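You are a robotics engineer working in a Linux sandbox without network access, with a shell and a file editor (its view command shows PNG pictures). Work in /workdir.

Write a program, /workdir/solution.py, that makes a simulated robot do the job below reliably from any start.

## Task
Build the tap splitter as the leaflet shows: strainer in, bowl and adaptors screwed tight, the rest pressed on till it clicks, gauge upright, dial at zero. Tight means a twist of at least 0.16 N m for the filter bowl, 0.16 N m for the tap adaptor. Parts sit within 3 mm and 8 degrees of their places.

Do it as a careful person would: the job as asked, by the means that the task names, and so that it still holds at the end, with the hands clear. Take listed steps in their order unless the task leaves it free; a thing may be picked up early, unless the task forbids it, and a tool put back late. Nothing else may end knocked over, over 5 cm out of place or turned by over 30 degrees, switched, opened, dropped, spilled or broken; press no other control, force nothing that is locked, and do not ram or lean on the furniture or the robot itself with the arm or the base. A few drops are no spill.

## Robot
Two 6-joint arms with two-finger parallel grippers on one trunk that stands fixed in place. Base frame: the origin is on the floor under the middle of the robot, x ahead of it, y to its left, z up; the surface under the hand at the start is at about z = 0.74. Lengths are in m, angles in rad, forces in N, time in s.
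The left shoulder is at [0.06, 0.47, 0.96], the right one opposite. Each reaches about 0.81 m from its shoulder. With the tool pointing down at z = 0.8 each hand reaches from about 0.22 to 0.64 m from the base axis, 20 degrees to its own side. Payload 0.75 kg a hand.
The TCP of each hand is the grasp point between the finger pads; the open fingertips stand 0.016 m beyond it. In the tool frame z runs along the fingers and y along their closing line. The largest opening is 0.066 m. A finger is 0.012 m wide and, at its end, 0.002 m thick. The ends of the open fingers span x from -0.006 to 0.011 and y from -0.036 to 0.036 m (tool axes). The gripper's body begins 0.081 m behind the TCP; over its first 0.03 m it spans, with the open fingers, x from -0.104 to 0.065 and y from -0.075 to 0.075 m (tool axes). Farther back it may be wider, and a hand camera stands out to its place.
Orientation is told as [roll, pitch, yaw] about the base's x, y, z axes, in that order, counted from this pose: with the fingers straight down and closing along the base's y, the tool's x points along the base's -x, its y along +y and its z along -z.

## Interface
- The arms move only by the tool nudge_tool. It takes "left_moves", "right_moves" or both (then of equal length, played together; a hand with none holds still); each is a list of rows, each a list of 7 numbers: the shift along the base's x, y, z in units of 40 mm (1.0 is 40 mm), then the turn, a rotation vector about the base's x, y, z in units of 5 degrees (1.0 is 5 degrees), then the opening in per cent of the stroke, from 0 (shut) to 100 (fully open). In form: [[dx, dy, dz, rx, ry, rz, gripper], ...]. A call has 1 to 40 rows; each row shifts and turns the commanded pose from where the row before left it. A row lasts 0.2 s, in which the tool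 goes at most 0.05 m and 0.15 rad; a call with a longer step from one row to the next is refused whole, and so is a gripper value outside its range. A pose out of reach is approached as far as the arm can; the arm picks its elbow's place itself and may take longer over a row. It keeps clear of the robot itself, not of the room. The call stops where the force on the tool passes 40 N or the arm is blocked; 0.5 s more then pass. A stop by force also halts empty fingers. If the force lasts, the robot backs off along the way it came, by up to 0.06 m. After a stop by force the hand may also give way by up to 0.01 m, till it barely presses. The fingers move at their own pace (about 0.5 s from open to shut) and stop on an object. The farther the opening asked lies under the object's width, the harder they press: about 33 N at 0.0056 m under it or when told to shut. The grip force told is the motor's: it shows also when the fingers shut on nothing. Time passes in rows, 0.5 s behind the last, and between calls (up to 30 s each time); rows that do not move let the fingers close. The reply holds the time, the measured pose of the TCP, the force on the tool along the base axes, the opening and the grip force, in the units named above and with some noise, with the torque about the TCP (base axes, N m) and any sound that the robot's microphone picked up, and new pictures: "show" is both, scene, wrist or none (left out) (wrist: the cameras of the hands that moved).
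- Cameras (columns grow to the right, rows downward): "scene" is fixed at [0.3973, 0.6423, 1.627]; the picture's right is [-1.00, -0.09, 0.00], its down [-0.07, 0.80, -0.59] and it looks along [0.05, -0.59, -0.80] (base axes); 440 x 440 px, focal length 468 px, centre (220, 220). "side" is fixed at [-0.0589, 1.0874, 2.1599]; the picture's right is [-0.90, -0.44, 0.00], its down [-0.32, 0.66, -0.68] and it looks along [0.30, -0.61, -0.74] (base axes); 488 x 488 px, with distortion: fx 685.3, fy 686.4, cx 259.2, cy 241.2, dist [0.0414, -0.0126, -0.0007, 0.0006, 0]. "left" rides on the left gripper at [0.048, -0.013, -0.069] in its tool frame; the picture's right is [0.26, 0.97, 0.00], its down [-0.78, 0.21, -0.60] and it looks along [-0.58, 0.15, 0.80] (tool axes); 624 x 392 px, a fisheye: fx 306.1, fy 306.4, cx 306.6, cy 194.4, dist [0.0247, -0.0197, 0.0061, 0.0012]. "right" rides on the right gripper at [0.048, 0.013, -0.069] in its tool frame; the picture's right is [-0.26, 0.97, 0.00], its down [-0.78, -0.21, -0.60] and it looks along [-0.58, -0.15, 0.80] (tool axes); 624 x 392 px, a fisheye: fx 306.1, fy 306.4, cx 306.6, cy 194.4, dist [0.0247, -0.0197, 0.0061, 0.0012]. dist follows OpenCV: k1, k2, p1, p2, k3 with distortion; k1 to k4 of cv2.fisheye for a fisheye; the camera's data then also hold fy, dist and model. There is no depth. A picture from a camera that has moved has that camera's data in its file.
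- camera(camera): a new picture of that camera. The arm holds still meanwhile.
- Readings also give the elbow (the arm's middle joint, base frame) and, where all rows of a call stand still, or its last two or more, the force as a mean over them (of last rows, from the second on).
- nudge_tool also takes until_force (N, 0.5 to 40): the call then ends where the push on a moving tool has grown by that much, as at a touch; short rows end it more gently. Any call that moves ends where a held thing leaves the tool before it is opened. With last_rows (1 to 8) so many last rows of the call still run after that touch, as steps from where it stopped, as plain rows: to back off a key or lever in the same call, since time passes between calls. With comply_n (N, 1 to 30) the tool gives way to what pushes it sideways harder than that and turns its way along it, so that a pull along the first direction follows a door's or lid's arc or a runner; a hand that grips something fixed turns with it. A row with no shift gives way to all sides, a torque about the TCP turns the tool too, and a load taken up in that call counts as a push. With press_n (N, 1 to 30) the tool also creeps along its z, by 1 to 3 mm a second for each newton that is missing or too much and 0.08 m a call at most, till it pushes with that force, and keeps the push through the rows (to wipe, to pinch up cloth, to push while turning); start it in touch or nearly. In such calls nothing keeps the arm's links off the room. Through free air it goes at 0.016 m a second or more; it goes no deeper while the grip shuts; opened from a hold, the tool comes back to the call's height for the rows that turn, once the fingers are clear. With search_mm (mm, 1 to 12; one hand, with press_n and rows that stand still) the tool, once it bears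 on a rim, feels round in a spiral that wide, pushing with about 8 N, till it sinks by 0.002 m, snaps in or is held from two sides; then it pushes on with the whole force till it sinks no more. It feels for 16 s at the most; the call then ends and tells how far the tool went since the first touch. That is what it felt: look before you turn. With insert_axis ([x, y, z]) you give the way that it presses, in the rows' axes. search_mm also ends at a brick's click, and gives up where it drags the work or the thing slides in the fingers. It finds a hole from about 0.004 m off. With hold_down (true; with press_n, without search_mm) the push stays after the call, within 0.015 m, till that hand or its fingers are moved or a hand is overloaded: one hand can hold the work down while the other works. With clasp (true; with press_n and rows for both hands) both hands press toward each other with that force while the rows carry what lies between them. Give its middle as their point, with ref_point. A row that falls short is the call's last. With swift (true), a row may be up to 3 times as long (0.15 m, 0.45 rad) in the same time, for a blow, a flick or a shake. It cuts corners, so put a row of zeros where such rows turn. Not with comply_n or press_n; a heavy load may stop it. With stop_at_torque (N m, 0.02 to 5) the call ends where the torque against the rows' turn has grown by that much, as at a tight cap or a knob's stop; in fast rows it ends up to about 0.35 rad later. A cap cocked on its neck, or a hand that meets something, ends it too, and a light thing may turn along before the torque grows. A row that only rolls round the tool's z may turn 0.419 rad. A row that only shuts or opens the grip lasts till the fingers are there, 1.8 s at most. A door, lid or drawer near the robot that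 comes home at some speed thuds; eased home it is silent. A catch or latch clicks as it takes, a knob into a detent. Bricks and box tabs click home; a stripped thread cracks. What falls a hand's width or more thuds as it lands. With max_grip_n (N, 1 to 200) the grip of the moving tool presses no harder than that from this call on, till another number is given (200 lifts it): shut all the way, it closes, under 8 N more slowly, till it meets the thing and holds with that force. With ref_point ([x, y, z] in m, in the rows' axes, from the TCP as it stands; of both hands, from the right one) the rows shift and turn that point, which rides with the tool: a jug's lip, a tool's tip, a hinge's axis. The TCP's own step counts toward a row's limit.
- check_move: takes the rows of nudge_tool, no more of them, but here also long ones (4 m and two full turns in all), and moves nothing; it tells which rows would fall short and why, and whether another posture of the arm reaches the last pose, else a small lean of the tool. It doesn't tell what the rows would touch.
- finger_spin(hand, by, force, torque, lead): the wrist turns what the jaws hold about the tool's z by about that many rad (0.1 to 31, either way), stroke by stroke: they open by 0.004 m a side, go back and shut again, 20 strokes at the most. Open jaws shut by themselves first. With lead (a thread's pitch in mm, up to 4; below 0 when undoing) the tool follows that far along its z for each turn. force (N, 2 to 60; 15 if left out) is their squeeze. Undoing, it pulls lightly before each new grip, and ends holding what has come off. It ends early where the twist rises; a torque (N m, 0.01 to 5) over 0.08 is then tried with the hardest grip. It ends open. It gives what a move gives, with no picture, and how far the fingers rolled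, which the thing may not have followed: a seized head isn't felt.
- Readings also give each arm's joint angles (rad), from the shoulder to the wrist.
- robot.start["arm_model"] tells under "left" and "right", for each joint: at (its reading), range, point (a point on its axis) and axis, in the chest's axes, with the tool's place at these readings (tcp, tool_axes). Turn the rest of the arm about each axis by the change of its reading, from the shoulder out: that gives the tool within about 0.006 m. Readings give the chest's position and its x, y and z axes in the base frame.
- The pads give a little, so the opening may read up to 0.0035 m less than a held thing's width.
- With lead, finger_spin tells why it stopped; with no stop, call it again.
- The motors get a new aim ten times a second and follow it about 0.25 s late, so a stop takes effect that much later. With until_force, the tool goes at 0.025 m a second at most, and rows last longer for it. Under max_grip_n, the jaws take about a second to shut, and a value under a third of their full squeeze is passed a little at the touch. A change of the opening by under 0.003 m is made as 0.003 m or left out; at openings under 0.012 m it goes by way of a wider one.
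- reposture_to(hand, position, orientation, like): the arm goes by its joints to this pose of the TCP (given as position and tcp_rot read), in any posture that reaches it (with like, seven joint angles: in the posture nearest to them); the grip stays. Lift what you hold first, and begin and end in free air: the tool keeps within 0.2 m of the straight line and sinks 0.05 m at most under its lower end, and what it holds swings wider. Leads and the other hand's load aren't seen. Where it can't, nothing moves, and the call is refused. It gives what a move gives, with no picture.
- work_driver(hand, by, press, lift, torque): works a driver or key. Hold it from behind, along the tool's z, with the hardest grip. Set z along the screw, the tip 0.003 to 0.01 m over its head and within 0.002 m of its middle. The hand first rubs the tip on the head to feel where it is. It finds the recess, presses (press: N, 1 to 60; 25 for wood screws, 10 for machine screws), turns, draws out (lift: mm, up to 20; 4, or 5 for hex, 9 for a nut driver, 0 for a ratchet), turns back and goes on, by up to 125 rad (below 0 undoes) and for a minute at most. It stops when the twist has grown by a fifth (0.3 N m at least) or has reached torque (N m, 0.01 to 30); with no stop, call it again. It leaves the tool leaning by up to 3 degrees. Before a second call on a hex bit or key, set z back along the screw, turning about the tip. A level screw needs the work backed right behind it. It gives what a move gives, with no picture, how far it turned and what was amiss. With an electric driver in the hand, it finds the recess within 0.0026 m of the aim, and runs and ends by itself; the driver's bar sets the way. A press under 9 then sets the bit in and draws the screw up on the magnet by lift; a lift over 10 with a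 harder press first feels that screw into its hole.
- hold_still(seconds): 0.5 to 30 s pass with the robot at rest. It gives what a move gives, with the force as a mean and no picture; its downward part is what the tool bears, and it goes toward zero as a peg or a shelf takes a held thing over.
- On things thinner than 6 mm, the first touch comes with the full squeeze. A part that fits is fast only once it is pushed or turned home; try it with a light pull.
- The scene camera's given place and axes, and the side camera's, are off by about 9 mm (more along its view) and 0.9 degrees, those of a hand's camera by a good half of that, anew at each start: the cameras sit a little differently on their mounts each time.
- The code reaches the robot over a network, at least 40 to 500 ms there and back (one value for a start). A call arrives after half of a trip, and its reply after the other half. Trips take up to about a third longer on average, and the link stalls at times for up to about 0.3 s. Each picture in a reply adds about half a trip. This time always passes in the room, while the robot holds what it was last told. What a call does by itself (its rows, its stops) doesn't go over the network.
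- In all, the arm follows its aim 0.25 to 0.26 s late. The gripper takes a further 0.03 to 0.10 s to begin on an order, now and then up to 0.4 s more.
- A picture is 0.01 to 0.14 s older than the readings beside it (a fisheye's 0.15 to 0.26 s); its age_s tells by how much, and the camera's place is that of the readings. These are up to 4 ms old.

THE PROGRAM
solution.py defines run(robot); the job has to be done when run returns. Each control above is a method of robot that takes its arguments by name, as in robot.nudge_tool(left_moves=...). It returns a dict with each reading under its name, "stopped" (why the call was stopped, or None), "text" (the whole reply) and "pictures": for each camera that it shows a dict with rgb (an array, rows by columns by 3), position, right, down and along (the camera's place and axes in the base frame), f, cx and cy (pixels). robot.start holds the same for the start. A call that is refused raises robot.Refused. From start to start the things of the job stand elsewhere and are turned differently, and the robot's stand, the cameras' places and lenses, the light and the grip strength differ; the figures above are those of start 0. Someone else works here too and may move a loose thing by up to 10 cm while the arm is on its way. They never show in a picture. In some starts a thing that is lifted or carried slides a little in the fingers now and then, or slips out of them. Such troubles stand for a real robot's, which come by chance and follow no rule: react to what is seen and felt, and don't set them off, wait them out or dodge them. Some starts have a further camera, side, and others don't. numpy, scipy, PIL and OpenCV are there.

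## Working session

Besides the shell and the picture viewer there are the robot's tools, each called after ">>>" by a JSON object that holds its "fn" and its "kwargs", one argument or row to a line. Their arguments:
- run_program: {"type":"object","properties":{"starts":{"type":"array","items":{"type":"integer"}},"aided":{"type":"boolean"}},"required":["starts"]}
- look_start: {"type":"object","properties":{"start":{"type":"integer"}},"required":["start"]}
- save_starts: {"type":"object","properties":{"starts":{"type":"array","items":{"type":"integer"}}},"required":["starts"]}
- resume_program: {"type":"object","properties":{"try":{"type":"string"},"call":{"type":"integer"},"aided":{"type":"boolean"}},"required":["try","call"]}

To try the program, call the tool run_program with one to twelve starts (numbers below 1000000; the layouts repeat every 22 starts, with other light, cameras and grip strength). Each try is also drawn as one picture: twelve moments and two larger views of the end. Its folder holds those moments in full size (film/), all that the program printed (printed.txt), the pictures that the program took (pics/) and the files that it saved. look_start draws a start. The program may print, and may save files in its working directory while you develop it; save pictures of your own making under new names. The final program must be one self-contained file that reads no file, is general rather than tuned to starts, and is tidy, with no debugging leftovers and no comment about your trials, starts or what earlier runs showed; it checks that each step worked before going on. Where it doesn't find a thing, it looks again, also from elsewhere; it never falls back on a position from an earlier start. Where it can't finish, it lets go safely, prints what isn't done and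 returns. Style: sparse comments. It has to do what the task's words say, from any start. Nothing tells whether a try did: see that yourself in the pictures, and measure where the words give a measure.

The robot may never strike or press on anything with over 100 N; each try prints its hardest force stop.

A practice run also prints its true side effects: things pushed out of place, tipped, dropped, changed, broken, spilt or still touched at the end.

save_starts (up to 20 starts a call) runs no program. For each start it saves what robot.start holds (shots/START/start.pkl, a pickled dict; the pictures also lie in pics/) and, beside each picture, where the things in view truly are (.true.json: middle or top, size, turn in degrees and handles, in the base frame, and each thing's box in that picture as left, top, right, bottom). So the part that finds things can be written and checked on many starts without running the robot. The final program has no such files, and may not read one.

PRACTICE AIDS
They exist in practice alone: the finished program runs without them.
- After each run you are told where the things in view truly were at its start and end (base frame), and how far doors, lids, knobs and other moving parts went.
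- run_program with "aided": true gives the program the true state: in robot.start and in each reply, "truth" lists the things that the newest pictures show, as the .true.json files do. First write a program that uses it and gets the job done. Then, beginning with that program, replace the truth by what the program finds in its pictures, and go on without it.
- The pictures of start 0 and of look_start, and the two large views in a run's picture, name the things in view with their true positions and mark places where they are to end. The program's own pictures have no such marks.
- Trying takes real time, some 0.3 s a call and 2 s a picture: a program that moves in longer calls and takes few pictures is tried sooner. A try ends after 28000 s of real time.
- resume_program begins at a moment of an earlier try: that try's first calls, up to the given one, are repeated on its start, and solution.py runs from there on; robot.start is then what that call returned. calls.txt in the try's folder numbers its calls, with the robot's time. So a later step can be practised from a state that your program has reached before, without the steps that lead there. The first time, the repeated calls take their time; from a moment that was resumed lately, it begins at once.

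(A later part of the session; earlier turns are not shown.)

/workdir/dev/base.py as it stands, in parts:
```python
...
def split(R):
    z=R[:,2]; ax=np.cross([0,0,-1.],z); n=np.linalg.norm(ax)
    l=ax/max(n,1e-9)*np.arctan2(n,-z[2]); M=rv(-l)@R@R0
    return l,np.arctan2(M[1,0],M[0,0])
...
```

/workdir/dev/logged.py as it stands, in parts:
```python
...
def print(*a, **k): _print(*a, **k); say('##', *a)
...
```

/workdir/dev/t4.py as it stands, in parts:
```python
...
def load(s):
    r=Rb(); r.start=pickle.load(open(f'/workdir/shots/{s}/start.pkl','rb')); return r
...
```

```bash
cd /workdir; cut -c1-230 runs/028_start0/dbg.txt | head -190
```

```text
36 74 stock [('adaptor', [0.417, -0.46, 0.755], 0.72), ('adaptor', [0.624, -0.22, 0.755], 0.71), ('sprinkler', [0.604, -0.345, 0.764], 0.67), ('adaptor', [0.404, -0.143, 0.755], 0.66), ('handle', [0.656, 0.373, 0.75], 0.64), ('dia
36 74 checkpoint 36
36 74 strainer 1.2 [('left', 7, 44)]
38 108   relocate strainer [ 0.4 -0.3 -0.6 -0.1 -0.1 14.7] 0.33 T[0.278, 0.171, 0.765] d[6.1, -1.8, 1.1] tilt 0/0 yaw 15/-138
38 108    search [ 0.4 -0.3 -0.6 -0.1 -0.1 14.7] 0.33 T[0.278, 0.171, 0.765] d[6.1, -1.8, 1.1] tilt 0/0 yaw 15/-138
38 108 strainer 1.2 [('left', 7, 44)]
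40 111   relocate strainer [ 0.2 -0.5 -0.3 -0.1  0.1  4.5] 0.34 T[0.278, 0.171, 0.765] d[6.3, -2.3, 0.7] tilt 0/0 yaw 19/-138
40 111    search [ 0.2 -0.5 -0.3 -0.1  0.1  4.5] 0.34 T[0.278, 0.171, 0.765] d[6.3, -2.3, 0.7] tilt 0/0 yaw 19/-138
41 113    settle [ 0.8 -0.2 -0.3 -0.1 -0.1  0.2] [-0.4, 0.0, 3.2, 0.0, 0.1, 0.05] 0.0356
43 116   grip [ 0.5  0.9 -1.   0.3 -0.1 -0. ] 0.0187 0.0194 16.3
45 118   in hand strainer [([0.3, -0.1, -0.3, -0.2, -0.1, -0.8], 0.38), ([0.5, -0.1, -0.7, -0.3, -0.2, -0.3], 0.34)] 0.38 T[0.278, 0.171, 0.814] d[5.5, -1.6, 0.6] tilt 0/0 yaw 20/-138
47 122   in hand strainer [([0.3, -0.1, -0.6, -0.1, 0.0, -0.4], 0.38), ([0.5, -0.1, -1.0, -0.2, -0.1, -0.2], 0.33)] 0.38 T[0.555, 0.171, 0.851] d[6.1, -3.0, 1.0] tilt 0/0 yaw -89/111
47 122   board [ 1.  -0.9  0.2  0.  -0.3  0. ] 0.72
48 124    settle [ 0.4  1.  -4.9 -0.1  0.1  0.1] [2.7, -2.2, 4.8, 0.08, 0.29, 0.04] 0.0187
49 126    settle [-0.4  0.2 -0.8  0.3  0.1 -0.1] [2.7, -2.6, 4.2, 0.09, 0.25, 0.02] 0.0187
50 126   in hand strainer [([0.0, -0.0, -0.1, 0.1, -0.1, 0.4], 0.36), ([0.1, -0.0, -0.1, 0.2, -0.2, 0.2], 0.32)] 0.36 T[0.555, 0.169, 0.835] d[6.1, -3.3, 1.5] tilt 1/1 yaw -90/104
50 126   board [ 0.1  0.3 -2.9  0.1 -0.1  0. ] 0.72
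52 128    at [-0.2 -1.2  5.5  0.  -0.1  0.2] [3.7, -3.2, 5.4, 0.13, 0.31, 0.03] 0.0187 T[0.555, 0.168, 0.817] d[5.5, -2.7, 0.6] tilt 0/0 yaw -89/104
53 128    at [-0.2 -1.2  5.5  0.  -0.1  0.2] [3.7, -3.2, 5.4, 0.13, 0.31, 0.03] 0.0187 T[0.555, 0.168, 0.817] d[5.5, -2.7, 0.6] tilt 0/0 yaw -89/104
54 128    at [-0.2 -1.2  5.5  0.  -0.1  0.2] [3.7, -3.2, 5.4, 0.13, 0.31, 0.03] 0.0187 T[0.555, 0.168, 0.817] d[5.5, -2.7, 0.6] tilt 0/0 yaw -89/104
56 129    at [-0.  -1.2  4.7  0.  -0.1  0.1] [-0.7, -0.4, 4.4, 0.18, 0.22, 0.03] 0.0187 T[0.555, 0.168, 0.816] d[5.7, -2.7, 0.8] tilt 0/0 yaw -90/104
57 129    at [-0.  -1.2  4.7  0.  -0.1  0.1] [-0.7, -0.4, 4.4, 0.18, 0.22, 0.03] 0.0187 T[0.555, 0.168, 0.816] d[5.7, -2.7, 0.8] tilt 0/0 yaw -90/104
59 131    at [ 0.1 -0.7  3.7  0.  -0.2  0.1] [1.9, -0.1, 9.1, 0.1, 0.02, 0.0] 0.0187 T[0.555, 0.168, 0.815] d[5.9, -2.2, 0.8] tilt 0/0 yaw -90/104
60 131    at [ 0.1 -0.7  3.7  0.  -0.2  0.1] [1.9, -0.1, 9.1, 0.1, 0.02, 0.0] 0.0187 T[0.555, 0.168, 0.815] d[5.9, -2.2, 0.8] tilt 0/0 yaw -90/104
62 132    at [ 0.1 -0.7  3.7 -0.1 -0.2  0.1] [-2.6, 2.0, 8.1, -0.06, 0.09, 0.03] 0.0187 T[0.555, 0.168, 0.815] d[5.9, -2.2, 0.8] tilt 0/0 yaw -90/104
63 132    at [ 0.1 -0.7  3.7 -0.1 -0.2  0.1] [-2.6, 2.0, 8.1, -0.06, 0.09, 0.03] 0.0187 T[0.555, 0.168, 0.815] d[5.9, -2.2, 0.8] tilt 0/0 yaw -90/104
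65 134    at [ 0.3 -0.7  3.6 -0.1 -0.2  0.1] [0.2, -0.3, 8.2, -0.31, -0.25, 0.02] 0.0187 T[0.555, 0.168, 0.815] d[6.1, -2.2, 0.7] tilt 0/0 yaw -90/104
69 138   inspect strainer [ 2.8 -1.5  1.2 -1.5 -3.4  0. ] 0.29 T[0.555, 0.168, 0.815] d[5.1, -3.6, 1.1] tilt 4/0 yaw -89/104
69 138 checkpoint 69
69 138 bowl 8.9 [('left', 40, 44), ('left', 7, 30)]
72 150   relocate bowl [ 0.  -2.  -2.  -0.  -0.  -0.4] 0.5 T[0.509, 0.266, 0.762] d[5.9, -3.9, -2.0] tilt 92/90 yaw -141/129
73 152    settle [-0.1 -0.5 -0.5  0.2 -0.   0.3] [-8.2, 2.6, 6.2, 0.29, 0.09, 0.2] 0.0579
75 154   grip [ 0.3 -0.4 -0.5 -0.2 -0.3 -0.1] 0.042 0.042 32.7
77 156   in hand bowl [([1.6, -0.1, -1.0, 0.0, -0.3, -0.2], 0.48), ([0.9, -0.0, 3.6, 0.1, 7.3, -0.6], 0.47)] 0.48 T[0.51, 0.266, 0.813] d[5.4, -3.7, -0.7] tilt 91/90 yaw -141/180
79 166    settle [ 0.1 -0.4 -0.2  0.3 -0.2 -0.3] [3.7, -2.0, 5.0, 0.01, 0.27, -0.23] 0.0418
80 168   set down [-0.3  0.5 -0.6 -0.2 -0.2 -0.1] 4.9
83 170   relocate bowl [0.4 0.4 1.6 0.  0.1 0.1] 0.46 T[0.326, 0.164, 0.768] d[6.2, 0.0, 1.7] tilt 0/0 yaw -29/64
83 170 bowl 1.3 [('left', 7, 30)]
85 176   relocate bowl [-0.6 -2.5  1.6  0.  -0.2 -3.3] 0.53 T[0.326, 0.164, 0.768] d[5.5, -2.5, 3.3] tilt 0/0 yaw -33/64
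86 178    settle [-0.8 -0.2 -0.8  0.2  0.  -0.4] [1.5, -3.0, 5.4, 0.28, 0.15, -0.03] 0.0579
88 180   grip [-0.1 -0.3 -1.  -0.   0.1  0.2] 0.0418 0.042 32.9
90 182   in hand bowl [([0.1, -0.2, 0.8, -0.2, -0.9, -0.5], 0.55), ([0.1, -0.2, 0.8, -0.2, -1.1, -0.2], 0.52)] 0.55 T[0.326, 0.163, 0.816] d[4.6, -1.6, 2.9] tilt 1/0 yaw -32/64
92 187   in hand bowl [([0.3, -0.1, -0.2, 0.1, -0.2, 0.2], 0.5), ([0.2, -0.1, -0.2, 0.2, -0.5, 0.2], 0.46)] 0.5 T[0.554, 0.17, 0.854] d[6.4, -3.2, 2.2] tilt 0/1 yaw 89/-173
92 187   board [ 0.4 -0.9 -0.3 -0.  -0.3 -0. ] 0.73
93 189    settle [-1.6  0.7 -4.2  0.3  0.2 -0. ] [3.9, -3.4, 3.9, 0.06, 0.31, 0.03] 0.0418
94 190    settle [ 0.7  0.2  0.1  0.   0.3 -0.2] [3.6, -2.3, 4.1, 0.07, 0.34, -0.03] 0.0418
95 190   in hand bowl [([0.1, 0.0, -0.0, -0.1, 0.2, -0.4], 0.5), ([0.1, 0.0, 0.0, -0.1, 0.2, -0.1], 0.46)] 0.5 T[0.555, 0.169, 0.837] d[6.6, -3.7, 2.9] tilt 0/1 yaw 89/-173
95 190   board [ 0.2 -0.3 -2.   0.  -0.2 -0.1] 0.72
97 192    at [ 0.9 -1.4 11.6 -0.7 -0.4 -0. ] [9.1, -5.8, 18.0, 0.1, 0.55, -0.07] 0.0418 T[0.555, 0.168, 0.828] d[6.7, -3.6, 1.8] tilt 1/0 yaw 89/-173
98 210     ! stopped in row 2 (left hand): it sank and bears again, or is held from two sides; the commanded pose is now th []
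99 210    at [-0.3 -1.   9.3 -1.5 -5.4 -0.9] [2.1, -0.6, 7.4, -0.35, 0.01, -0.13] 0.0418 T[0.555, 0.168, 0.828] d[6.2, -3.3, -0.1] tilt 6/0 yaw 88/-171
103 213   in hand bowl [([-0.7, 0.3, 0.8, -0.1, -0.6, -0.5], 0.45), ([0.5, -0.1, -1.1, -2.2, -3.9, -2.9], 0.46)] 0.46 T[0.557, 0.168, 0.868] d[6.9, -3.2, 1.8] tilt 3/3 yaw 92/-169
103 213   board [ 0.5 -0.5 -0.5 -0.  -0.2 -0. ] 0.73
104 215    settle [-0.3  0.6 -3.5  0.   0.3 -0. ] [0.3, 0.1, 3.2, 0.05, 0.02, 0.02] 0.0416
105 215   in hand bowl [([0.1, 0.1, 0.0, -0.1, 0.3, -0.9], 0.53), ([0.2, 0.1, 0.0, -0.3, 0.5, -0.3], 0.49)] 0.53 T[0.555, 0.17, 0.833] d[5.6, -3.8, 3.1] tilt 1/1 yaw 93/-169
105 215   board [-0.5 -0.5 -2.2 -0.  -0.1 -0.1] 0.72
107 217    at [ 3.7 -0.9 13.5 -0.6 -0.7 -0. ] [8.2, -3.1, 19.5, -0.11, 0.67, -0.2] 0.0416 T[0.557, 0.168, 0.83] d[6.8, -3.3, 1.4] tilt 1/1 yaw 93/-168
108 231     ! stopped in row 2 (left hand): it sank and bears again, or is held from two sides; the commanded pose is now th []
109 231    at [ 0.3 -1.4  9.5 -0.6 -5.8  0.5] [-7.1, 4.4, 1.5, -0.13, -0.18, -0.04] 0.0427 T[0.555, 0.168, 0.828] d[6.1, -3.7, -0.2] tilt 6/0 yaw 94/-167
113 234   in hand bowl [([-0.5, 0.1, 0.4, -0.4, -0.5, -1.4], 0.46), ([0.3, -0.2, -1.2, -2.2, -2.9, -3.6], 0.44)] 0.46 T[0.557, 0.168, 0.864] d[6.0, -2.6, 0.6] tilt 0/3 yaw 91/-172
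113 234   board [-0.2 -1.  -0.1 -0.1 -0.1  0. ] 0.72
114 236    settle [-0.6  0.7 -2.9  0.2  0.2 -0.1] [4.5, -1.7, 4.8, 0.23, 0.22, -0.02] 0.042
115 236   in hand bowl [([0.1, -0.1, -0.0, -0.2, -0.5, -0.5], 0.49), ([0.9, -0.4, -1.7, -1.7, -2.5, -2.7], 0.49)] 0.49 T[0.554, 0.169, 0.837] d[5.7, -3.1, 0.0] tilt 1/3 yaw 91/-171
115 236   board [ 0.2 -1.  -0.7 -0.  -0.2 -0.1] 0.71
116 238    settle [ 0.6  1.2 -1.4 -0.1  0.  -0. ] [-4.5, 1.6, 2.6, -0.05, -0.14, 0.03] 0.042
117 240    settle [-0.3  0.6 -1.6 -0.1  0.  -0. ] [-1.1, -0.6, 2.8, 0.04, -0.06, -0.02] 0.042
118 240   in hand bowl [([1.5, -1.1, -1.1, 0.1, 0.1, 0.0], 0.5), ([0.8, -0.3, -1.6, -1.4, -1.9, -2.3], 0.46)] 0.5 T[0.555, 0.169, 0.837] d[6.8, -3.8, 2.3] tilt 0/3 yaw 91/-172
118 240   board [-0.5 -0.3 -2.8 -0.  -0.1 -0.1] 0.71
119 241    settle [ 0.  -0.4 -0.3  0.2  0.1 -0. ] [4.0, -3.2, 3.8, 0.22, 0.28, 0.01] 0.042
120 241   in hand bowl [([0.0, 0.0, -0.1, -0.0, 0.0, -0.1], 0.48), ([-0.7, 0.8, -0.7, -1.4, -2.1, -2.2], 0.47)] 0.48 T[0.553, 0.169, 0.835] d[7.0, -3.6, 2.0] tilt 0/3 yaw 91/-171
120 241   board [ 0.1 -1.  -1.3  0.  -0.2 -0.1] 0.7
122 243    at [ 1.9 -1.1 10.2 -0.3 -0.5  0. ] [3.7, -0.8, 12.1, 0.2, 0.38, -0.08] 0.0416 T[0.555, 0.168, 0.828] d[7.6, -3.9, 1.0] tilt 1/0 yaw 91/-171
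124 260    at [ 1.6 -0.8  8.1 -3.  -2.1 -2.4] [-15.1, 2.8, 13.0, -0.42, -0.21, 0.02] 0.0416 T[0.555, 0.168, 0.828] d[7.2, -4.1, -0.7] tilt 4/0 yaw 89/-172
126 261    at [ 1.6 -0.7  8.1 -3.  -2.  -2.3] [8.8, -6.1, 13.4, -0.33, -0.34, 0.0] 0.0416 T[0.555, 0.168, 0.828] d[7.2, -4.0, -0.7] tilt 4/0 yaw 89/-172
127 267    twist 75 [ 0.1 -2.  -0.4 -0.6 -1.6 -6.9] [-23.1, 5.1, 13.4, -0.28, 0.08, 0.14] 0.0418 None
129 270   strokes 10 150
130 272     ! stopped in row 3 (left hand): the force on the tool passed its limit at 40 N (the readings are from after the  []
133 277    settle [-2.6 -1.3 -3.9  0.2  0.2 -0.3] [2.3, -3.0, 4.6, 0.09, 0.28, 0.03] 0.0576
134 279    settle [-0.4  2.  -2.5 -0.1  0.3  0.4] [-8.3, 5.5, 1.3, -0.17, -0.08, -0.03] 0.0576
135 280    settle [ 1.5 -0.4  0.2 -0.1  0.  -0.2] [-4.7, 2.7, 2.4, -0.06, 0.06, -0.05] 0.0576
137 293    twist 150 [ 0.1 -0.5 -2.2  0.1 -0.  -0. ] [-9.3, 3.1, 1.4, 0.05, -0.21, 0.11] 0.0411 None
140 304    settle [ 0.4  3.4  1.5  0.2 -0.   0.1] [4.9, -3.8, 4.8, 0.09, 0.31, 0.05] 0.0581
141 306    settle [ 0.6 -0.5  0.9  0.   0.  -0. ] [0.1, -0.5, 2.9, -0.02, 0.11, -0.02] 0.0581
143 316    twist 150 [ 0.1 -0.2 -1.  -0.2 -0.1  0.6] [-17.8, 9.1, 3.3, 0.05, 0.25, 0.14] 0.0409 None
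146 327    settle [-0.3  0.6 -0.1  0.   0.  -0.2] [1.2, -1.9, 4.0, 0.01, 0.14, -0.02] 0.0581
148 339    twist 150 [ 0.3 -0.1 -2.  -0.3 -0.1  0.6] [-7.8, 3.5, 3.6, 0.1, 0.41, 0.08] 0.0407 None
151 350    settle [-1.6  1.3 -1.5 -0.1 -0.1  0.2] [5.1, -4.1, 4.0, 0.13, 0.32, -0.01] 0.0579
152 352    settle [-0.1  1.2 -0.4  0.3 -0.1 -0.3] [-9.9, 5.8, 1.0, -0.02, -0.12, -0.06] 0.0579
154 362    twist 150 [-0.3 -1.6 -3.8 -0.3 -0.1  0.4] [-16.8, 7.2, 0.3, 0.16, 0.1, 0.07] 0.0407 None
157 373    settle [-0.2  0.3 -1.5  0.1  0.3  0.2] [-0.4, -0.5, 4.1, 0.12, 0.31, 0.01] 0.0576
159 384    twist 150 [ 0.1 -0.4 -1.4 -0.2  0.3 -0.4] [2.9, -2.8, 3.8, 0.07, -0.12, 0.03] 0.0407 None
162 396    settle [ 1.3 -1.   2.9 -0.3 -0.2 -0.2] [3.2, -3.3, 5.6, 0.12, 0.3, 0.04] 0.0576
165 413    twist 150 [ 0.3  0.4 -0.2 -0.2  0.   0.4] [-17.0, 7.5, 1.4, -0.14, -0.34, 0.09] 0.0407 None
168 424    settle [ 0.   0.9  1.2 -0.   0.1  0.1] [5.2, -3.1, 4.7, 0.11, 0.26, -0.01] 0.0579
171 437     ! stopped in row 9 (left hand): the torque grew by the amount asked; the commanded pose is now the measured one []
171 437    twist 120 [ 0.6 -0.7 -0.1 -0.4  0.4  2.8] [4.5, -1.9, 2.0, 0.12, 0.43, -0.18] 0.0407 stopped in row 9 (left hand): the torque grew by the amount asked; the commanded pose is now the measured one
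172 438     ! stopped in row 4 (left hand): the torque grew by the amount asked; the commanded pose is now the measured one []
172 438    twist 120 [ 0.6 -0.7 -0.  -0.5  0.4  2.5] [1.9, -1.1, -0.6, 0.07, 0.25, -0.03] 0.0407 stopped in row 4 (left hand): the torque grew by the amount asked; the commanded pose is now the measured one
172 438   total 1095
176 442   inspect bowl [-0.9 -0.   4.3  2.1  0.7 -0. ] 0.35 T[0.555, 0.168, 0.82] d[4.9, -1.0, 4.0] tilt 1/0 yaw 91/-174
176 442 checkpoint 176
176 442 adaptor 12.3 [('right', 57, 9), ('left', 15, 9)]
180 456   relocate adaptor [ 2.1  0.5 -0.9  0.   0.1 -0. ] 0.61 T[0.412, -0.459, 0.754] d[6.8, -0.2, 0.0] tilt 111/112 yaw 71/-61
181 458    settle [-0.2 -1.  -8.6  1.   0.9 -0.1] [3.5, -0.5, 2.3, -0.06, 0.29, 0.1] 0.0488
182 459    settle [-0.6 -0.4 -2.3  0.1  0.   0.1] [3.0, -1.9, 3.5, -0.05, 0.3, 0.05] 0.0488
184 462   grip [ 0.3  1.  -2.9  0.4  0.1  0.2] 0.0315 0.0328 33.2
186 464   in hand adaptor [([0.3, 0.2, -0.1, -0.0, 0.4, 0.9], 0.6), ([0.3, 0.2, -0.1, -0.0, 0.5, 0.9], 0.56)] 0.6 T[0.411, -0.458, 0.803] d[6.6, -0.8, -0.0] tilt 112/111 yaw 70/-60
188 472    settle [  0.3  -2.1 -11.4  -1.2   0.    0.7] [-6.7, -8.5, 6.4, -0.29, -0.16, -0.12] 0.0315
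189 474    settle [ 1.3 -0.7 -3.2 -0.5 -0.3 -0.1] [-6.3, -9.1, 6.3, -0.22, -0.11, -0.2] 0.0315
190 475   set down [ 0.1  1.6  1.6  0.3 -0.   0.4] 17.7
193 478   relocate adaptor [-1.7  4.6  1.5  0.   0.1 -0.8] 0.63 T[0.324, 0.075, 0.76] d[4.4, -1.5, 1.6] tilt 0/0 yaw 179/-72
193 478 adaptor 2.8 [('left', 15, 9)]
196 495   relocate adaptor [ 1.3 -0.5 -0.5 -0.1 -0.   7.1] 0.59 T[0.324, 0.075, 0.76] d[5.7, -2.0, 1.1] tilt 0/0 yaw -173/-72
197 496    settle [-0.   0.6 -1.5 -0.2 -0.1 -0.1] [0.6, -2.6, 3.6, 0.19, 0.09, 0.03] 0.0488
199 499   grip [-0.1 -0.3 -0.3  0.2  0.1  0.1] 0.0312 0.0328 32.5
201 501   in hand adaptor [([-0.3, -0.1, -0.1, 0.0, -0.1, -0.2], 0.48), ([-0.3, -0.1, -0.1, 0.1, -0.1, -0.1], 0.44)] 0.48 T[0.324, 0.075, 0.809] d[5.4, -2.1, 1.3] tilt 0/0 yaw -172/-71
203 504   in hand adaptor [([0.1, -0.0, -0.1, 0.0, -0.1, -0.1], 0.48), ([0.1, -0.0, -0.1, 0.0, -0.2, -0.0], 0.44)] 0.48 T[0.45, 0.012, 0.847] d[4.8, -2.5, 1.4] tilt 0/1 yaw 135/-123
203 504   board [-0.1 -1.1 -0.3 -0.1 -0.1  0.1] 0.61
204 506    settle [-1.2  1.1 -3.5  0.3  0.2 -0. ] [0.1, -2.3, 4.3, 0.16, 0.2, 0.06] 0.0312
205 507    settle [ 1.4  1.  -1.5  0.2  0.2  0. ] [2.5, -4.7, 4.4, 0.23, 0.29, 0.07] 0.0312
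206 509    settle [-1.3 -0.1  0.7  0.1 -0.1 -0.1] [2.8, -4.4, 3.4, 0.19, 0.24, 0.08] 0.0312
207 511    settle [ 1.1 -1.2 -1.3 -0.1  0.2  0.1] [3.4, -4.1, 5.2, 0.19, 0.23, 0.06] 0.0312
208 512    settle [-0.3 -0.5 -0.4  0.3 -0.  -0. ] [-1.1, -0.4, 3.0, -0.01, 0.04, 0.08] 0.0312
209 512   in hand adaptor [([0.0, -0.0, 0.0, 0.0, 0.1, -0.1], 0.49), ([0.0, 0.0, 0.0, 0.0, 0.1, -0.0], 0.45)] 0.49 T[0.45, 0.009, 0.83] d[4.8, -2.4, 1.6] tilt 0/1 yaw 135/-123
209 512   board [-0.4  0.6 -3.4  0.3 -0.  -0.1] 0.6
210 514    settle [-1.4  0.3  0.  -0.1 -0.1 -0.1] [1.9, -4.6, 4.3, 0.2, 0.22, 0.05] 0.0312
211 516    settle [-0.2  0.5 -0.7 -0.  -0.  -0.1] [3.7, -4.7, 4.3, 0.18, 0.3, 0.07] 0.0312
212 516   in hand adaptor [([0.1, -0.0, -0.1, -0.0, -0.1, 0.1], 0.47), ([0.1, -0.0, -0.1, -0.0, -0.1, 0.1], 0.43)] 0.47 T[0.45, 0.012, 0.827] d[4.5, -2.7, 1.4] tilt 0/0 yaw 135/-123
212 516   board [-0.2  0.5 -2.9  0.1  0.1 -0.1] 0.59
214 518    at [ 0.  -0.8  9.3 -0.4 -0.2 -0.2] [-1.2, 0.0, 8.1, 0.35, 0.18, -0.03] 0.0312 T[0.45, 0.01, 0.815] d[4.9, -2.0, 1.8] tilt 0/0 yaw 134/-123
215 530     ! stopped in row 2 (left hand): the force on the tool passed its limit at 40 N (the readings are from after the  []
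216 530    at [ 0.1 -1.   8.4 -2.2 -0.3 -2. ] [8.3, -9.5, 5.9, 0.15, 0.13, -0.01] 0.031 T[0.45, 0.01, 0.815] d[5.0, -2.0, 0.9] tilt 2/0 yaw 133/-123
218 532    at [-0.  -1.1  8.5 -2.1 -0.4 -2. ] [-13.1, 16.1, 3.4, 0.03, 0.22, 0.02] 0.031 T[0.45, 0.01, 0.815] d[4.9, -2.2, 1.0] tilt 2/0 yaw 133/-123
219 539     ! stopped in row 22 (left hand): the torque grew by the amount asked; the commanded pose is now the measured one []
219 539    twist 82 [ 0.9 -0.6  0.4 -0.5  1.8  4.3] [16.8, -15.6, 5.1, 0.18, -0.02, -0.1] 0.031 stopped in row 22 (left hand): the torque grew by the amount asked; the commanded pose is now the measured one
220 541    twist 82 [ 0.2 -0.9  0.2  0.2  0.   1.4] [11.9, -12.2, 0.2, 0.32, 0.54, -0.01] 0.031 None
222 544   strokes 15 112
225 554    settle [-0.8  2.1 -5.1  0.3  0.3  0. ] [-7.9, 10.1, 2.6, -0.22, -0.03, -0.08] 0.0491
226 555    settle [-0.7  1.5 -3.3  0.5  0.6 -0. ] [-7.4, 8.7, 1.7, 0.04, 0.17, -0.03] 0.0491
228 563    twist 112 [ 0.9  0.6 -3.2  0.3 -0.1  0. ] [-11.4, 10.5, 1.2, -0.02, -0.3, 0.0] 0.0317 None
230 572    settle [ 0.5 -2.3  1.1 -0.2 -0.1  0.1] [-3.9, 3.7, 3.7, 0.25, 0.22, 0.07] 0.0486
231 574    settle [ 1.1 -1.5  2.9 -0.3 -0.4  0. ] [3.3, -5.9, 4.5, 0.24, 0.28, 0.01] 0.0486
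233 583    twist 112 [-0.1 -1.4  1.1 -0.5 -0.3  0.6] [-14.2, 14.1, 3.9, -0.18, -0.19, 0.14] 0.0319 None
235 592    settle [-1.5  1.5 -3.   0.  -0.   0.2] [-9.2, 11.6, 2.3, -0.24, -0.01, -0.09] 0.0488
236 594    settle [ 0.7  1.9  0.1  0.2  0.2 -0.3] [-5.0, 8.1, 2.2, -0.11, 0.06, -0.02] 0.0488
238 603    twist 112 [ 0.5 -1.4 -0.2  0.   0.  -0.3] [-17.9, 16.5, 4.1, -0.16, -0.57, 0.08] 0.0312 None
240 613    settle [ 0.9 -2.7  2.3 -0.3  0.1  0.1] [4.2, -5.4, 3.3, 0.24, 0.22, 0.06] 0.0484
241 614    settle [-1.2 -1.9  0.7  0.  -0.1 -0.3] [2.4, -3.5, 3.6, 0.17, 0.23, 0.05] 0.0484
242 616    settle [-1.4  0.2  1.2  0.  -0.3  0. ] [4.0, -4.4, 4.5, 0.24, 0.23, 0.07] 0.0484
244 625    twist 112 [0.7 0.4 0.2 0.  0.1 0.3] [-17.1, 16.5, 6.9, 0.06, -0.35, 0.09] 0.031 None
246 634    settle [-0.3  0.9 -1.8  0.2  0.2  0.1] [-4.7, 6.3, 2.6, -0.16, -0.03, -0.04] 0.0491
248 642    twist 112 [ 0.6  0.7 -2.4  0.   0.1  0.6] [-15.4, 13.9, 1.9, -0.08, -0.23, 0.1] 0.031 None
250 651    settle [-1.4  0.9  0.4  0.2  0.  -0. ] [-8.4, 10.3, 2.6, -0.31, -0.09, -0.08] 0.0491
252 660    twist 112 [ 1.1  1.5 -0.5  0.2  0.2  0.4] [-20.0, 20.9, 5.8, -0.36, -0.35, 0.14] 0.0312 None
254 669    settle [ 1.4 -1.3  1.4 -0.3 -0.3  0.1] [2.6, -3.8, 4.0, 0.1, 0.2, 0.04] 0.0493
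256 676    twist 112 [-0.1 -2.1  0.6 -0.4 -0.1  0.2] [-15.4, 13.1, 2.2, -0.23, -0.25, 0.09] 0.0317 None
258 685    settle [ 1.3 -0.4  1.2 -0.2 -0.1 -0.1] [3.5, -4.4, 4.6, 0.22, 0.25, 0.05] 0.0486
261 699    twist 112 [ 0.  -1.6  1.  -0.4  0.1  0.5] [-15.2, 13.3, 3.7, -0.17, -0.28, 0.16] 0.0319 None
263 708    settle [ 3.   2.8 -2.2  0.1  0.1 -0.1] [-10.9, 14.3, 2.1, -0.28, -0.07, -0.06] 0.0488
264 710    settle [-1.7 -0.7  2.7 -0.2 -0.1  0.1] [1.1, -2.1, 4.1, 0.09, 0.16, 0.03] 0.0488
266 724     ! stopped in row 37 (left hand): the torque grew by the amount asked; the commanded pose is now the measured one []
266 724    twist 90 [ 0.3 -0.7  0.9  0.1  1.1  1.1] [13.7, -12.7, 5.1, 0.33, 0.3, -0.24] 0.0312 stopped in row 37 (left hand): the torque grew by the amount asked; the commanded pose is now the measured one
267 725     ! stopped in row 4 (left hand): the torque grew by the amount asked; the commanded pose is now the measured one []
267 725    twist 90 [ 0.2 -0.7  0.9 -0.1  1.2  0.8] [10.2, -10.6, 1.4, 0.33, 0.19, -0.03] 0.0312 stopped in row 4 (left hand): the torque grew by the amount asked; the commanded pose is now the measured one
267 725   total 1073
271 729   inspect adaptor [-0.3 -0.   1.5 -0.  -0.2  0. ] 0.55 T[0.45, 0.01, 0.81] d[4.8, -2.0, 2.4] tilt 0/0 yaw 134/-123
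271 729 checkpoint 271
271 729 adaptor 12.2 [('right', 50, 9), ('right', 0, 9)]
275 746   relocate adaptor [-0.1  1.3 -0.5  0.  -0.   0.7] 0.62 T[0.619, -0.219, 0.754] d[4.9, -0.2, 0.3] tilt 111/112 yaw -61/-152
276 748    settle [  1.6  -3.2 -12.6  -0.7  -0.5   0.2] [-9.3, -4.2, 5.7, -0.16, -0.05, -0.27] 0.0484
277 749    settle [ 0.3 -0.1 -4.3  0.1 -0.5  0.1] [-7.9, -3.4, 6.5, -0.13, -0.01, -0.25] 0.0484
279 752   grip [-0.2  0.2 -1.2  0.   0.1  0. ] 0.0315 0.0328 33.2
281 753   in hand adaptor [([0.5, 0.3, -1.0, 0.0, 0.9, -0.2], 0.61), ([0.5, 0.3, -1.1, 0.0, 1.1, -0.2], 0.57)] 0.61 T[0.617, -0.215, 0.811] d[5.5, -1.0, 0.2] tilt 112/113 yaw -60/-148
283 764    settle [  1.8  -2.3 -10.3   0.8   0.9   0.8] [-8.1, -3.2, 5.0, -0.17, -0.02, -0.22] 0.0315
284 765    settle [ 0.8 -1.2 -3.3  0.4  0.2  0.1] [-8.7, -4.1, 4.3, -0.18, 0.03, -0.24] 0.0315
285 766   set down [0.3 1.3 0.2 0.3 0.  0.1] 18.2
288 770   relocate adaptor [ 3.2 -2.9 -0.1  0.  -0.  -0. ] 0.61 T[0.526, -0.399, 0.76] d[5.4, -0.6, -0.1] tilt 0/0 yaw 30/119
288 770 adaptor 1.7 [('right', 0, 9)]
290 777   relocate adaptor [ 0.4  0.  -0.2  0.1  0.   2.4] 0.52 T[0.526, -0.399, 0.76] d[5.9, -0.6, -0.3] tilt 0/0 yaw 32/119
291 779    settle [  1.8  -2.9 -12.7   0.2   1.6   0.6] [2.9, -0.5, 3.5, -0.1, 0.31, 0.11] 0.0484
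292 780    settle [-0.6 -1.6 -2.6 -0.1  0.5  0. ] [2.8, -0.8, 4.5, -0.09, 0.22, 0.13] 0.0484
293 782    settle [-0.3 -2.  -2.   0.1  0.   0.2] [3.3, -0.1, 4.6, -0.07, 0.34, 0.09] 0.0484
294 783    settle [ 1.5 -1.2  0.4 -0.1  0.1  0.3] [3.5, -0.6, 3.9, -0.14, 0.27, 0.12] 0.0484
295 784    settle [ 1.  -0.1 -1.3  0.1  0.1  0.1] [3.8, -0.3, 4.5, -0.14, 0.3, 0.09] 0.0484
297 787   grip [-0.1  1.7 -0.6  0.1  0.  -0.3] 0.031 0.0328 33.1
299 789   in hand adaptor [([0.8, 0.3, -0.7, -0.5, 0.2, 0.0], 0.55), ([0.8, 0.3, -0.7, -0.6, 0.3, 0.0], 0.51)] 0.55 T[0.524, -0.397, 0.813] d[5.6, -0.4, 0.2] tilt 1/1 yaw 32/120
301 796   in hand adaptor [([0.1, 0.0, -0.0, -0.1, 0.1, -0.0], 0.45), ([0.1, 0.1, 0.0, -0.2, 0.1, 0.0], 0.41)] 0.45 T[0.451, -0.063, 0.836] d[5.1, -1.1, 1.3] tilt 1/1 yaw -149/-62
301 796   board [ 0.6  0.7 -0.1  0.1 -0.  -0.1] 0.71
302 797    settle [ 4.3 -5.2 -8.7 -0.4 -1.4  0.7] [8.4, 4.4, 11.3, -0.31, 0.19, 0.1] 0.031
303 799    settle [-1.1 -0.  -7.6 -0.2  0.2  0.5] [3.8, 3.3, 4.6, -0.26, 0.13, 0.04] 0.031
```

```bash
cd /workdir; grep -v "twist\|settle" runs/028_start0/dbg.txt | cut -c1-200 | awk '$1>302' | head -60; echo; grep -v "twist\|settle" runs/028_start3/dbg.txt | cut -c1-200 | tail -22
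```

```text
307 804   in hand adaptor [([0.0, 0.1, 0.1, -0.2, -0.2, 0.1], 0.46), ([-0.0, 0.0, 0.0, -0.1, -0.4, -0.0], 0.42)] 0.46 T[0.45, -0.06, 0.83] d[5.3, -1.9, 1.1] tilt 1/0 yaw -149/-61
307 804   board [-0.   0.3 -2.7  0.   0.  -0. ] 0.71
309 806    at [ 0.4 -0.2  8.9  0.  -0.3 -0.1] [4.4, 4.1, 11.1, -0.57, 0.06, -0.03] 0.031 T[0.45, -0.06, 0.815] d[5.4, -1.7, 1.8] tilt 0/0 yaw -149/-61
310 821     ! stopped in row 2 (right hand): it sank and bears again, or is held from two sides; the commanded pose is now t []
311 821    at [-0.7 -1.2  6.9  5.5 -2.2  0.6] [-11.0, -10.7, -5.6, 0.26, -0.33, -0.03] 0.0315 T[0.45, -0.06, 0.816] d[4.2, -3.0, -1.1] tilt 6/0 yaw -148/-59
313 822    at [-0.5 -2.3  6.9  5.3 -2.1  0.7] [7.0, 7.6, 12.6, 0.29, -0.56, 0.06] 0.0315 T[0.45, -0.06, 0.815] d[4.4, -4.1, -0.0] tilt 6/0 yaw -148/-59
317 837   strokes 0 315
350 996     ! stopped in row 18 (right hand): the torque grew by the amount asked; the commanded pose is now the measured on []
351 998     ! stopped in row 4 (right hand): the torque grew by the amount asked; the commanded pose is now the measured one []
351 998   total 1282
355 1002   inspect adaptor [-0.  -0.   1.3  0.1 -0.2 -0. ] 0.54 T[0.45, -0.06, 0.81] d[5.1, -1.1, 1.6] tilt 0/0 yaw -149/110
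355 1002 checkpoint 355
355 1002 adaptor 15.1 [('right', 1, 9), ('right', 42, 9), ('right', 0, 9)]
358 1010   relocate adaptor [-0.2  0.1 -2.2 -0.   0.3 -0.1] 0.63 T[0.399, -0.141, 0.754] d[4.8, -2.2, -0.9] tilt 111/112 yaw 97/8
361 1014   grip [-1.1 -0.2 -2.5 -0.2  0.1  0.1] 0.0315 0.0328 33.1
363 1016   in hand adaptor [([-0.8, 0.2, -2.1, 0.0, -0.1, 0.4], 0.63), ([-0.7, 0.2, -2.2, 0.0, -0.1, 0.2], 0.59)] 0.63 T[0.401, -0.14, 0.806] d[5.3, -1.4, 1.1] tilt 111/111 yaw 96/7
366 1024   set down [ 0.9 -0.8  0.5 -0.1 -0.2  0.2] 0.2
369 1027   relocate adaptor [-1.2 -2.5  0.6 -0.1 -0.1 -2.3] 0.66 T[0.325, -0.161, 0.754] d[5.0, -1.6, 0.4] tilt 111/112 yaw -122/173
369 1027 adaptor 9.8 [('right', 42, 9), ('right', 0, 9)]
371 1036   relocate adaptor [ 0.6  1.1  0.1 -0.  -0.  -0.1] 0.58 T[0.325, -0.161, 0.754] d[5.6, -0.5, 0.5] tilt 111/112 yaw -122/173
374 1040   grip [-0.1 -0.5 -2.3 -0.   0.3 -0.2] 0.0315 0.0328 32.7
376 1042   in hand adaptor [([0.7, 0.3, -0.2, -0.0, -1.6, 0.0], 0.37), ([0.3, 0.2, -0.4, 0.0, -3.1, 0.1], 0.37)] 0.37 T[0.324, -0.162, 0.802] d[4.7, -0.3, 1.0] tilt 114/114 yaw -122/176
380 1052     ! stopped (right hand): the arm was blocked (hand on the robot's body); the commanded pose is now the measured o []
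386 1058   set down [13.9 -1.  33.8  4.5 -2.2 -5. ] 17.9
391 1061   relocate adaptor [ 0.6  0.2 -0.   0.   0.  -0. ] 0.0 T[0.275, -0.116, 0.754] d[67.1, -43.5, 6.0] tilt 0/112 yaw 70/-41
391 1061    search [-77.2  52.9  21.5  50.2  99.3 -10.1] 0.39 T[0.275, -0.116, 0.754] d[4.8, -1.3, 0.4] tilt 111/112 yaw 55/-41
391 1061 adaptor 9.8 [('right', 42, 9), ('right', 0, 9)]
394 1070   relocate adaptor [ 2.5 -0.7  1.1  0.1  0.1 -0.5] 0.6 T[0.275, -0.116, 0.754] d[7.2, -2.2, 1.5] tilt 111/112 yaw 55/-41
397 1075   grip [-1.   0.4 -2.1 -0.1  0.2  0.1] 0.0319 0.0328 33.1
399 1076   in hand adaptor [([-0.6, 0.2, 1.0, -0.0, -0.6, -0.5], 0.45), ([-0.7, 0.2, 1.1, -0.1, -0.8, -0.6], 0.42)] 0.45 T[0.276, -0.117, 0.803] d[5.4, -1.6, 1.2] tilt 112/111 yaw 55/-40
402 1084 ## Trouble: the way is blocked
406 1091   in hand adaptor [([-0.0, 0.0, 0.0, -0.0, -0.0, -0.0], 0.46), ([-0.0, 0.0, 0.0, -0.0, -0.0, -0.0], 0.42)] 0.46 T[0.324, -0.159, 0.8] d[5.9, -1.6, 0.9] tilt 111/111 yaw 40/-56
408 1094   set down [-0.3 -0.5  1.1 -0.  -0.2  0.4] 0.4
411 1097   relocate adaptor [-2.5 -1.8  0.5  0.1  0.1  3.9] 0.6 T[0.323, -0.16, 0.754] d[5.1, -1.5, 0.4] tilt 111/112 yaw 43/-75
411 1097 adaptor 9.8 [('right', 42, 9), ('right', 0, 9)]
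413 1100   relocate adaptor [-0.4 -0.7  0.2  0.1  0.1  0.1] 0.61 T[0.323, -0.16, 0.754] d[4.7, -2.1, 0.5] tilt 111/112 yaw 43/-75
417 1106   grip [-0.9 -0.6 -2.8 -0.1  0.3  0.1] 0.0315 0.0328 33.0
419 1108   in hand adaptor [([-0.0, 0.1, -0.7, -0.0, -0.0, -0.6], 0.44), ([-0.0, 0.1, -0.8, -0.1, -0.1, -0.5], 0.41)] 0.44 T[0.323, -0.16, 0.805] d[5.1, -2.3, 1.2] tilt 111/111 yaw 44/-72
422 1115 ## Trouble: the way is blocked
426 1122   in hand adaptor [([-0.0, 0.0, -0.1, -0.0, -0.1, 0.0], 0.45), ([-0.0, 0.0, -0.1, -0.0, -0.2, 0.0], 0.41)] 0.45 T[0.327, -0.158, 0.8] d[5.2, -1.8, 1.3] tilt 111/111 yaw 39/-76
428 1126   set down [ 0.4  0.8  0.9 -0.1  0.1  0.2] 0.2
431 1129   relocate adaptor [ 0.8  1.1  0.4  0.1  0.1 -1.4] 0.61 T[0.326, -0.157, 0.754] d[4.7, -1.5, 0.3] tilt 111/112 yaw 38/-63
431 1129 adaptor 9.8 [('right', 42, 9), ('right', 0, 9)]
433 1132   relocate adaptor [ 0.   0.1  0.2  0.1  0.  -0.1] 0.61 T[0.326, -0.157, 0.754] d[4.8, -1.4, 0.5] tilt 111/112 yaw 38/-63
437 1138   grip [ 0.5  0.4 -0.6  0.2 -0.2  0.1] 0.0319 0.0328 32.8
439 1139   in hand adaptor [([0.6, 0.2, -0.7, -0.0, -0.4, -0.2], 0.47), ([0.5, 0.2, -0.7, -0.0, -0.5, -0.2], 0.43)] 0.47 T[0.326, -0.157, 0.804] d[5.1, -1.8, 0.6] tilt 111/111 yaw 38/-62
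442 1146 ## Trouble: the way is blocked
446 1154   in hand adaptor [([-0.4, -0.0, -0.6, -0.0, -0.2, -0.0], 0.42), ([-0.4, -0.0, -0.7, -0.0, -0.3, 0.0], 0.38)] 0.42 T[0.323, -0.158, 0.801] d[5.4, -0.1, 1.2] tilt 111/111 yaw -120/131
448 1158   set down [ 0.   1.   1.  -0.1  0.   0.1] 0.2
451 1161   relocate adaptor [ 2.5  5.4  1.  -0.  -0.   6.3] 0.58 T[0.326, -0.155, 0.754] d[5.3, -0.3, 0.9] tilt 111/112 yaw -113/106
451 1161 adaptor 9.8 [('right', 42, 9), ('right', 0, 9)]
453 1164   relocate adaptor [-0.4  0.   0.4 -0.  -0.   0.1] 0.59 T[0.326, -0.155, 0.754] d[5.0, -0.3, 1.3] tilt 111/112 yaw -113/106
457 1170   grip [ 1.4  1.3 -0.7  0.3 -0.   0.1] 0.0319 0.0328 32.8
459 1172   in hand adaptor [([-0.0, 0.2, -0.0, -0.0, -0.3, -0.9], 0.43), ([-0.1, 0.2, -0.0, -0.1, -0.4, -0.9], 0.39)] 0.43 T[0.325, -0.156, 0.803] d[5.1, -0.5, 0.9] tilt 112/112 yaw -113/107
463 1182     ! stopped (right hand): the arm was blocked (hand on the robot's body); the commanded pose is now the measured o []
464 1183 ## Trouble: the arm did not get to its place
468 1191   in hand adaptor [([-0.0, 0.0, -0.1, -0.0, -0.1, -0.0], 0.49), ([-0.1, 0.0, -0.1, -0.0, -0.2, -0.1], 0.45)] 0.49 T[0.321, -0.161, 0.797] d[4.9, -1.9, 0.9] tilt 111/111 yaw 20/-120
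470 1194   set down [ 0.7  0.8  0.8 -0.2 -0.2  0.3] 0.3
473 1197   relocate adaptor [-3.4 -1.4  0.8  0.1  0.   3.5] 0.62 T[0.323, -0.158, 0.754] d[5.3, -2.2, 0.6] tilt 111/112 yaw 23/-126
473 1197 adaptor 9.8 [('right', 42, 9), ('right', 0, 9)]

311 880   relocate adaptor [ 2.2  1.8  0.5 -0.1 -0.1  3.2] 0.65 T[0.522, -0.527, 0.754] d[-1.0, -0.9, 0.4] tilt 111/112 yaw -146/98
311 880 adaptor 10.0 [('right', 42, 9), ('right', 0, 9)]
313 890   relocate adaptor [-0.3  0.7 -0.6 -0.  -0.  -0.2] 0.54 T[0.522, -0.527, 0.754] d[-1.3, -0.2, -0.2] tilt 111/112 yaw -146/98
316 895   grip [ 1.7 -0.3 -0.3  0.1 -0.2 -0.1] 0.0315 0.0328 32.9
318 897   in hand adaptor [([-0.2, 0.1, -0.3, -0.0, 0.2, -0.3], 0.34), ([-0.1, 0.1, -0.4, -0.0, 0.3, -0.3], 0.3)] 0.34 T[0.521, -0.527, 0.804] d[-1.4, 0.8, 0.6] tilt 111/111 yaw -146/95
321 907 ## Trouble: the way is blocked
325 915   in hand adaptor [([0.2, 0.0, -0.2, 0.0, -0.9, 1.0], 0.38), ([0.1, 0.0, -0.2, 0.1, -1.4, 1.0], 0.34)] 0.38 T[0.33, -0.155, 0.802] d[-0.8, -0.9, 1.1] tilt 112/113 yaw -120/120
327 919   set down [0.4 0.9 1.  0.  0.  0.3] 1.1
330 923   relocate adaptor [-0.7 -1.9  1.5 -0.  -0.  -2.6] 0.54 T[0.33, -0.159, 0.754] d[-0.2, -1.2, 1.3] tilt 111/112 yaw -122/131
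330 923 adaptor 10.0 [('right', 42, 9), ('right', 0, 9)]
332 927   relocate adaptor [-0.   0.3  0.2 -0.  -0.  -0.2] 0.56 T[0.33, -0.159, 0.754] d[-0.1, -0.8, 1.5] tilt 111/112 yaw -122/131
335 931   grip [-0.3 -0.8 -2.1 -0.1  0.3 -0.3] 0.0318 0.0328 32.6
337 933   in hand adaptor [([0.5, 0.1, -0.3, 0.0, -0.2, 1.3], 0.38), ([0.5, 0.1, -0.3, 0.1, -0.2, 1.3], 0.34)] 0.38 T[0.33, -0.16, 0.804] d[-0.8, -0.3, 1.7] tilt 111/112 yaw -123/131
340 942 ## Trouble: the way is blocked
344 950   in hand adaptor [([0.0, -0.0, -0.0, 0.0, -0.0, -0.0], 0.38), ([0.0, -0.0, -0.0, 0.0, -0.0, 0.0], 0.34)] 0.38 T[0.329, -0.157, 0.802] d[-1.0, -1.6, 1.5] tilt 111/111 yaw -99/149
346 954   set down [ 0.5  1.3  1.   0.2 -0.2 -0.2] 0.3
349 958   relocate adaptor [-0.5 -1.4  1.4 -0.  -0.  -1.3] 0.55 T[0.331, -0.159, 0.754] d[-0.9, -0.7, 1.3] tilt 111/112 yaw -101/156
349 958 adaptor 10.0 [('right', 42, 9), ('right', 0, 9)]
351 962   relocate adaptor [-0.  -0.  -0.1 -0.  -0.  -0.1] 0.58 T[0.331, -0.159, 0.754] d[-0.9, -0.7, 1.2] tilt 111/112 yaw -101/156
354 966   grip [ 0.3  1.4 -0.4  0.3 -0.1 -0. ] 0.0318 0.0328 33.0
356 968   in hand adaptor [([0.1, 0.2, -0.5, -0.0, -0.4, -0.8], 0.39), ([0.1, 0.2, -0.5, -0.1, -0.5, -0.8], 0.35)] 0.39 T[0.33, -0.159, 0.804] d[-0.9, -1.5, 1.2] tilt 111/112 yaw -100/157
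359 978 cpu 86
```

```bash
cd /workdir; cat > dev/call.py <<'E'
import sys,pickle,glob,numpy as np
np.set_printoptions(precision=3,suppress=True,linewidth=200)
run=glob.glob('/workdir/runs/%s*'%sys.argv[1])[0]
start,log=pickle.load(open(run+'/log.pkl','rb'))
for n in map(int,sys.argv[2:]):
    name,kw,r=log[n-1]
    print(n,name,{k:(len(v) if 'moves' in k else v) for k,v in kw.items()})
    print('   ',r['text'].split('\n')[0][:500])
    h='left' if 'left' in str(list(kw))+str(kw.get('hand'))+str(kw.get('camera')) else 'right'
    print('   ',r[h+'_position'],r[h+'_tcp_rot'],r[h+'_joint angles'],r[h+'_contact_force'])
E
python3 dev/call.py 028_start0 380 400 401 402 130 215; sed -n 1,12p runs/028_start0/dbg.txt >/dev/null; python3 - <<'E'
import pickle
start,log=pickle.load(open('/workdir/runs/028_start0/log.pkl','rb'))
print(log[399][2]['text'][:1500])
E
```

```text
380 reposture_to {'hand': 'right', 'position': [np.float64(0.3299257162885632), np.float64(-0.17531415641142134), np.float64(0.8108853248721164)], 'like': [1.176, 0.515, 0.0, 2.005, -1.084, 0.97, -0.552], 'orientation': [np.float64(0.0410551679036788), np.float64(0.7975543929673625), np.float64(2.8532658805006648)]}
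    time_s: 1052.1
    [0.3398, -0.1777, 0.8111] [-0.241, 0.787, 2.434] [1.175, 0.515, 0.0, 2.005, -1.084, 0.969, -0.552] [-0.1, 2.5, -1.0]
400 nudge_tool {'right_moves': 24}
    time_s: 1081.9
    [0.3337, -0.1773, 0.8341] [-0.001, 0.779, 2.784] [1.176, 0.429, 0.0, 2.023, -1.019, 0.967, -0.88] [1.7, 2.8, 5.2]
401 nudge_tool {'right_moves': 3}
    time_s: 1082.7
    [0.3337, -0.1772, 0.8341] [-0.001, 0.779, 2.784] [1.176, 0.429, 0.0, 2.023, -1.019, 0.967, -0.88] [1.4, 2.5, 6.4]
402 nudge_tool {'right_moves': 4}
    time_s: 1083.5
    [0.3337, -0.1772, 0.8341] [-0.001, 0.779, 2.784] [1.176, 0.429, 0.0, 2.023, -1.019, 0.967, -0.88] [2.5, 2.2, 5.6]
130 nudge_tool {'left_moves': 5}
    time_s: 271.5
    [0.5611, 0.1841, 0.8582] [0.005, 0.113, 0.707] [0.483, 1.014, 0.0, 0.595, 0.105, 1.581, 1.187] [-23.1, 13.4, -1.4]
215 nudge_tool {'left_moves': 2, 'press_n': 9, 'search_mm': 4, 'insert_axis': [0, 0, -1]}
    time_s: 530.5
    [0.4519, 0.0117, 0.8112] [-0.024, -0.273, -0.765] [0.864, 0.869, 0.0, 1.056, -0.003, 0.942, 0.098] [8.3, -9.5, 5.9]
time_s: 1081.9
left_position: [0.3251, 0.5383, 1.059]
left_tcp_rot: [0.026, -0.036, -0.34]
left_contact_force: [0.5, 0.4, -0.7]
left_ft_torque: [-0.08, 0.05, -0.01]
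left_opening: 0.0493
left_grip_force: 0.1
left_joint angles: [-0.25, -0.311, 0.0, 1.897, -0.003, 1.51, -0.59]
left_elbow: [0.026, 0.4611, 1.2642]
right_position: [0.3337, -0.1773, 0.8341]
right_tcp_rot: [-0.001, 0.779, 2.784]
right_contact_force: [1.7, 2.8, 5.2]
right_ft_torque: [-0.14, 0.35, -0.24]
right_opening: 0.0319
right_grip_force: 32.9
right_joint angles: [1.176, 0.429, 0.0, 2.023, -1.019, 0.967, -0.88]
right_elbow: [0.1289, -0.305, 1.208]
right hand out of reach, approached as far as the arm can: row 23 (row 23: the arm would meet the robot's body; short by 0.025 m and 0.052 rad)
right joints allow a turn about the tool's z of: [3.84, -2.094]
chest position: [-0.0001, 0.0002, 0.96]
chest axes: [[1.0, 0.0, 0.0], [0.0, 1.0, 0.0], [0.0, 0.0, 1.0]]
stops so far: 3, the hardest at 40 N
```

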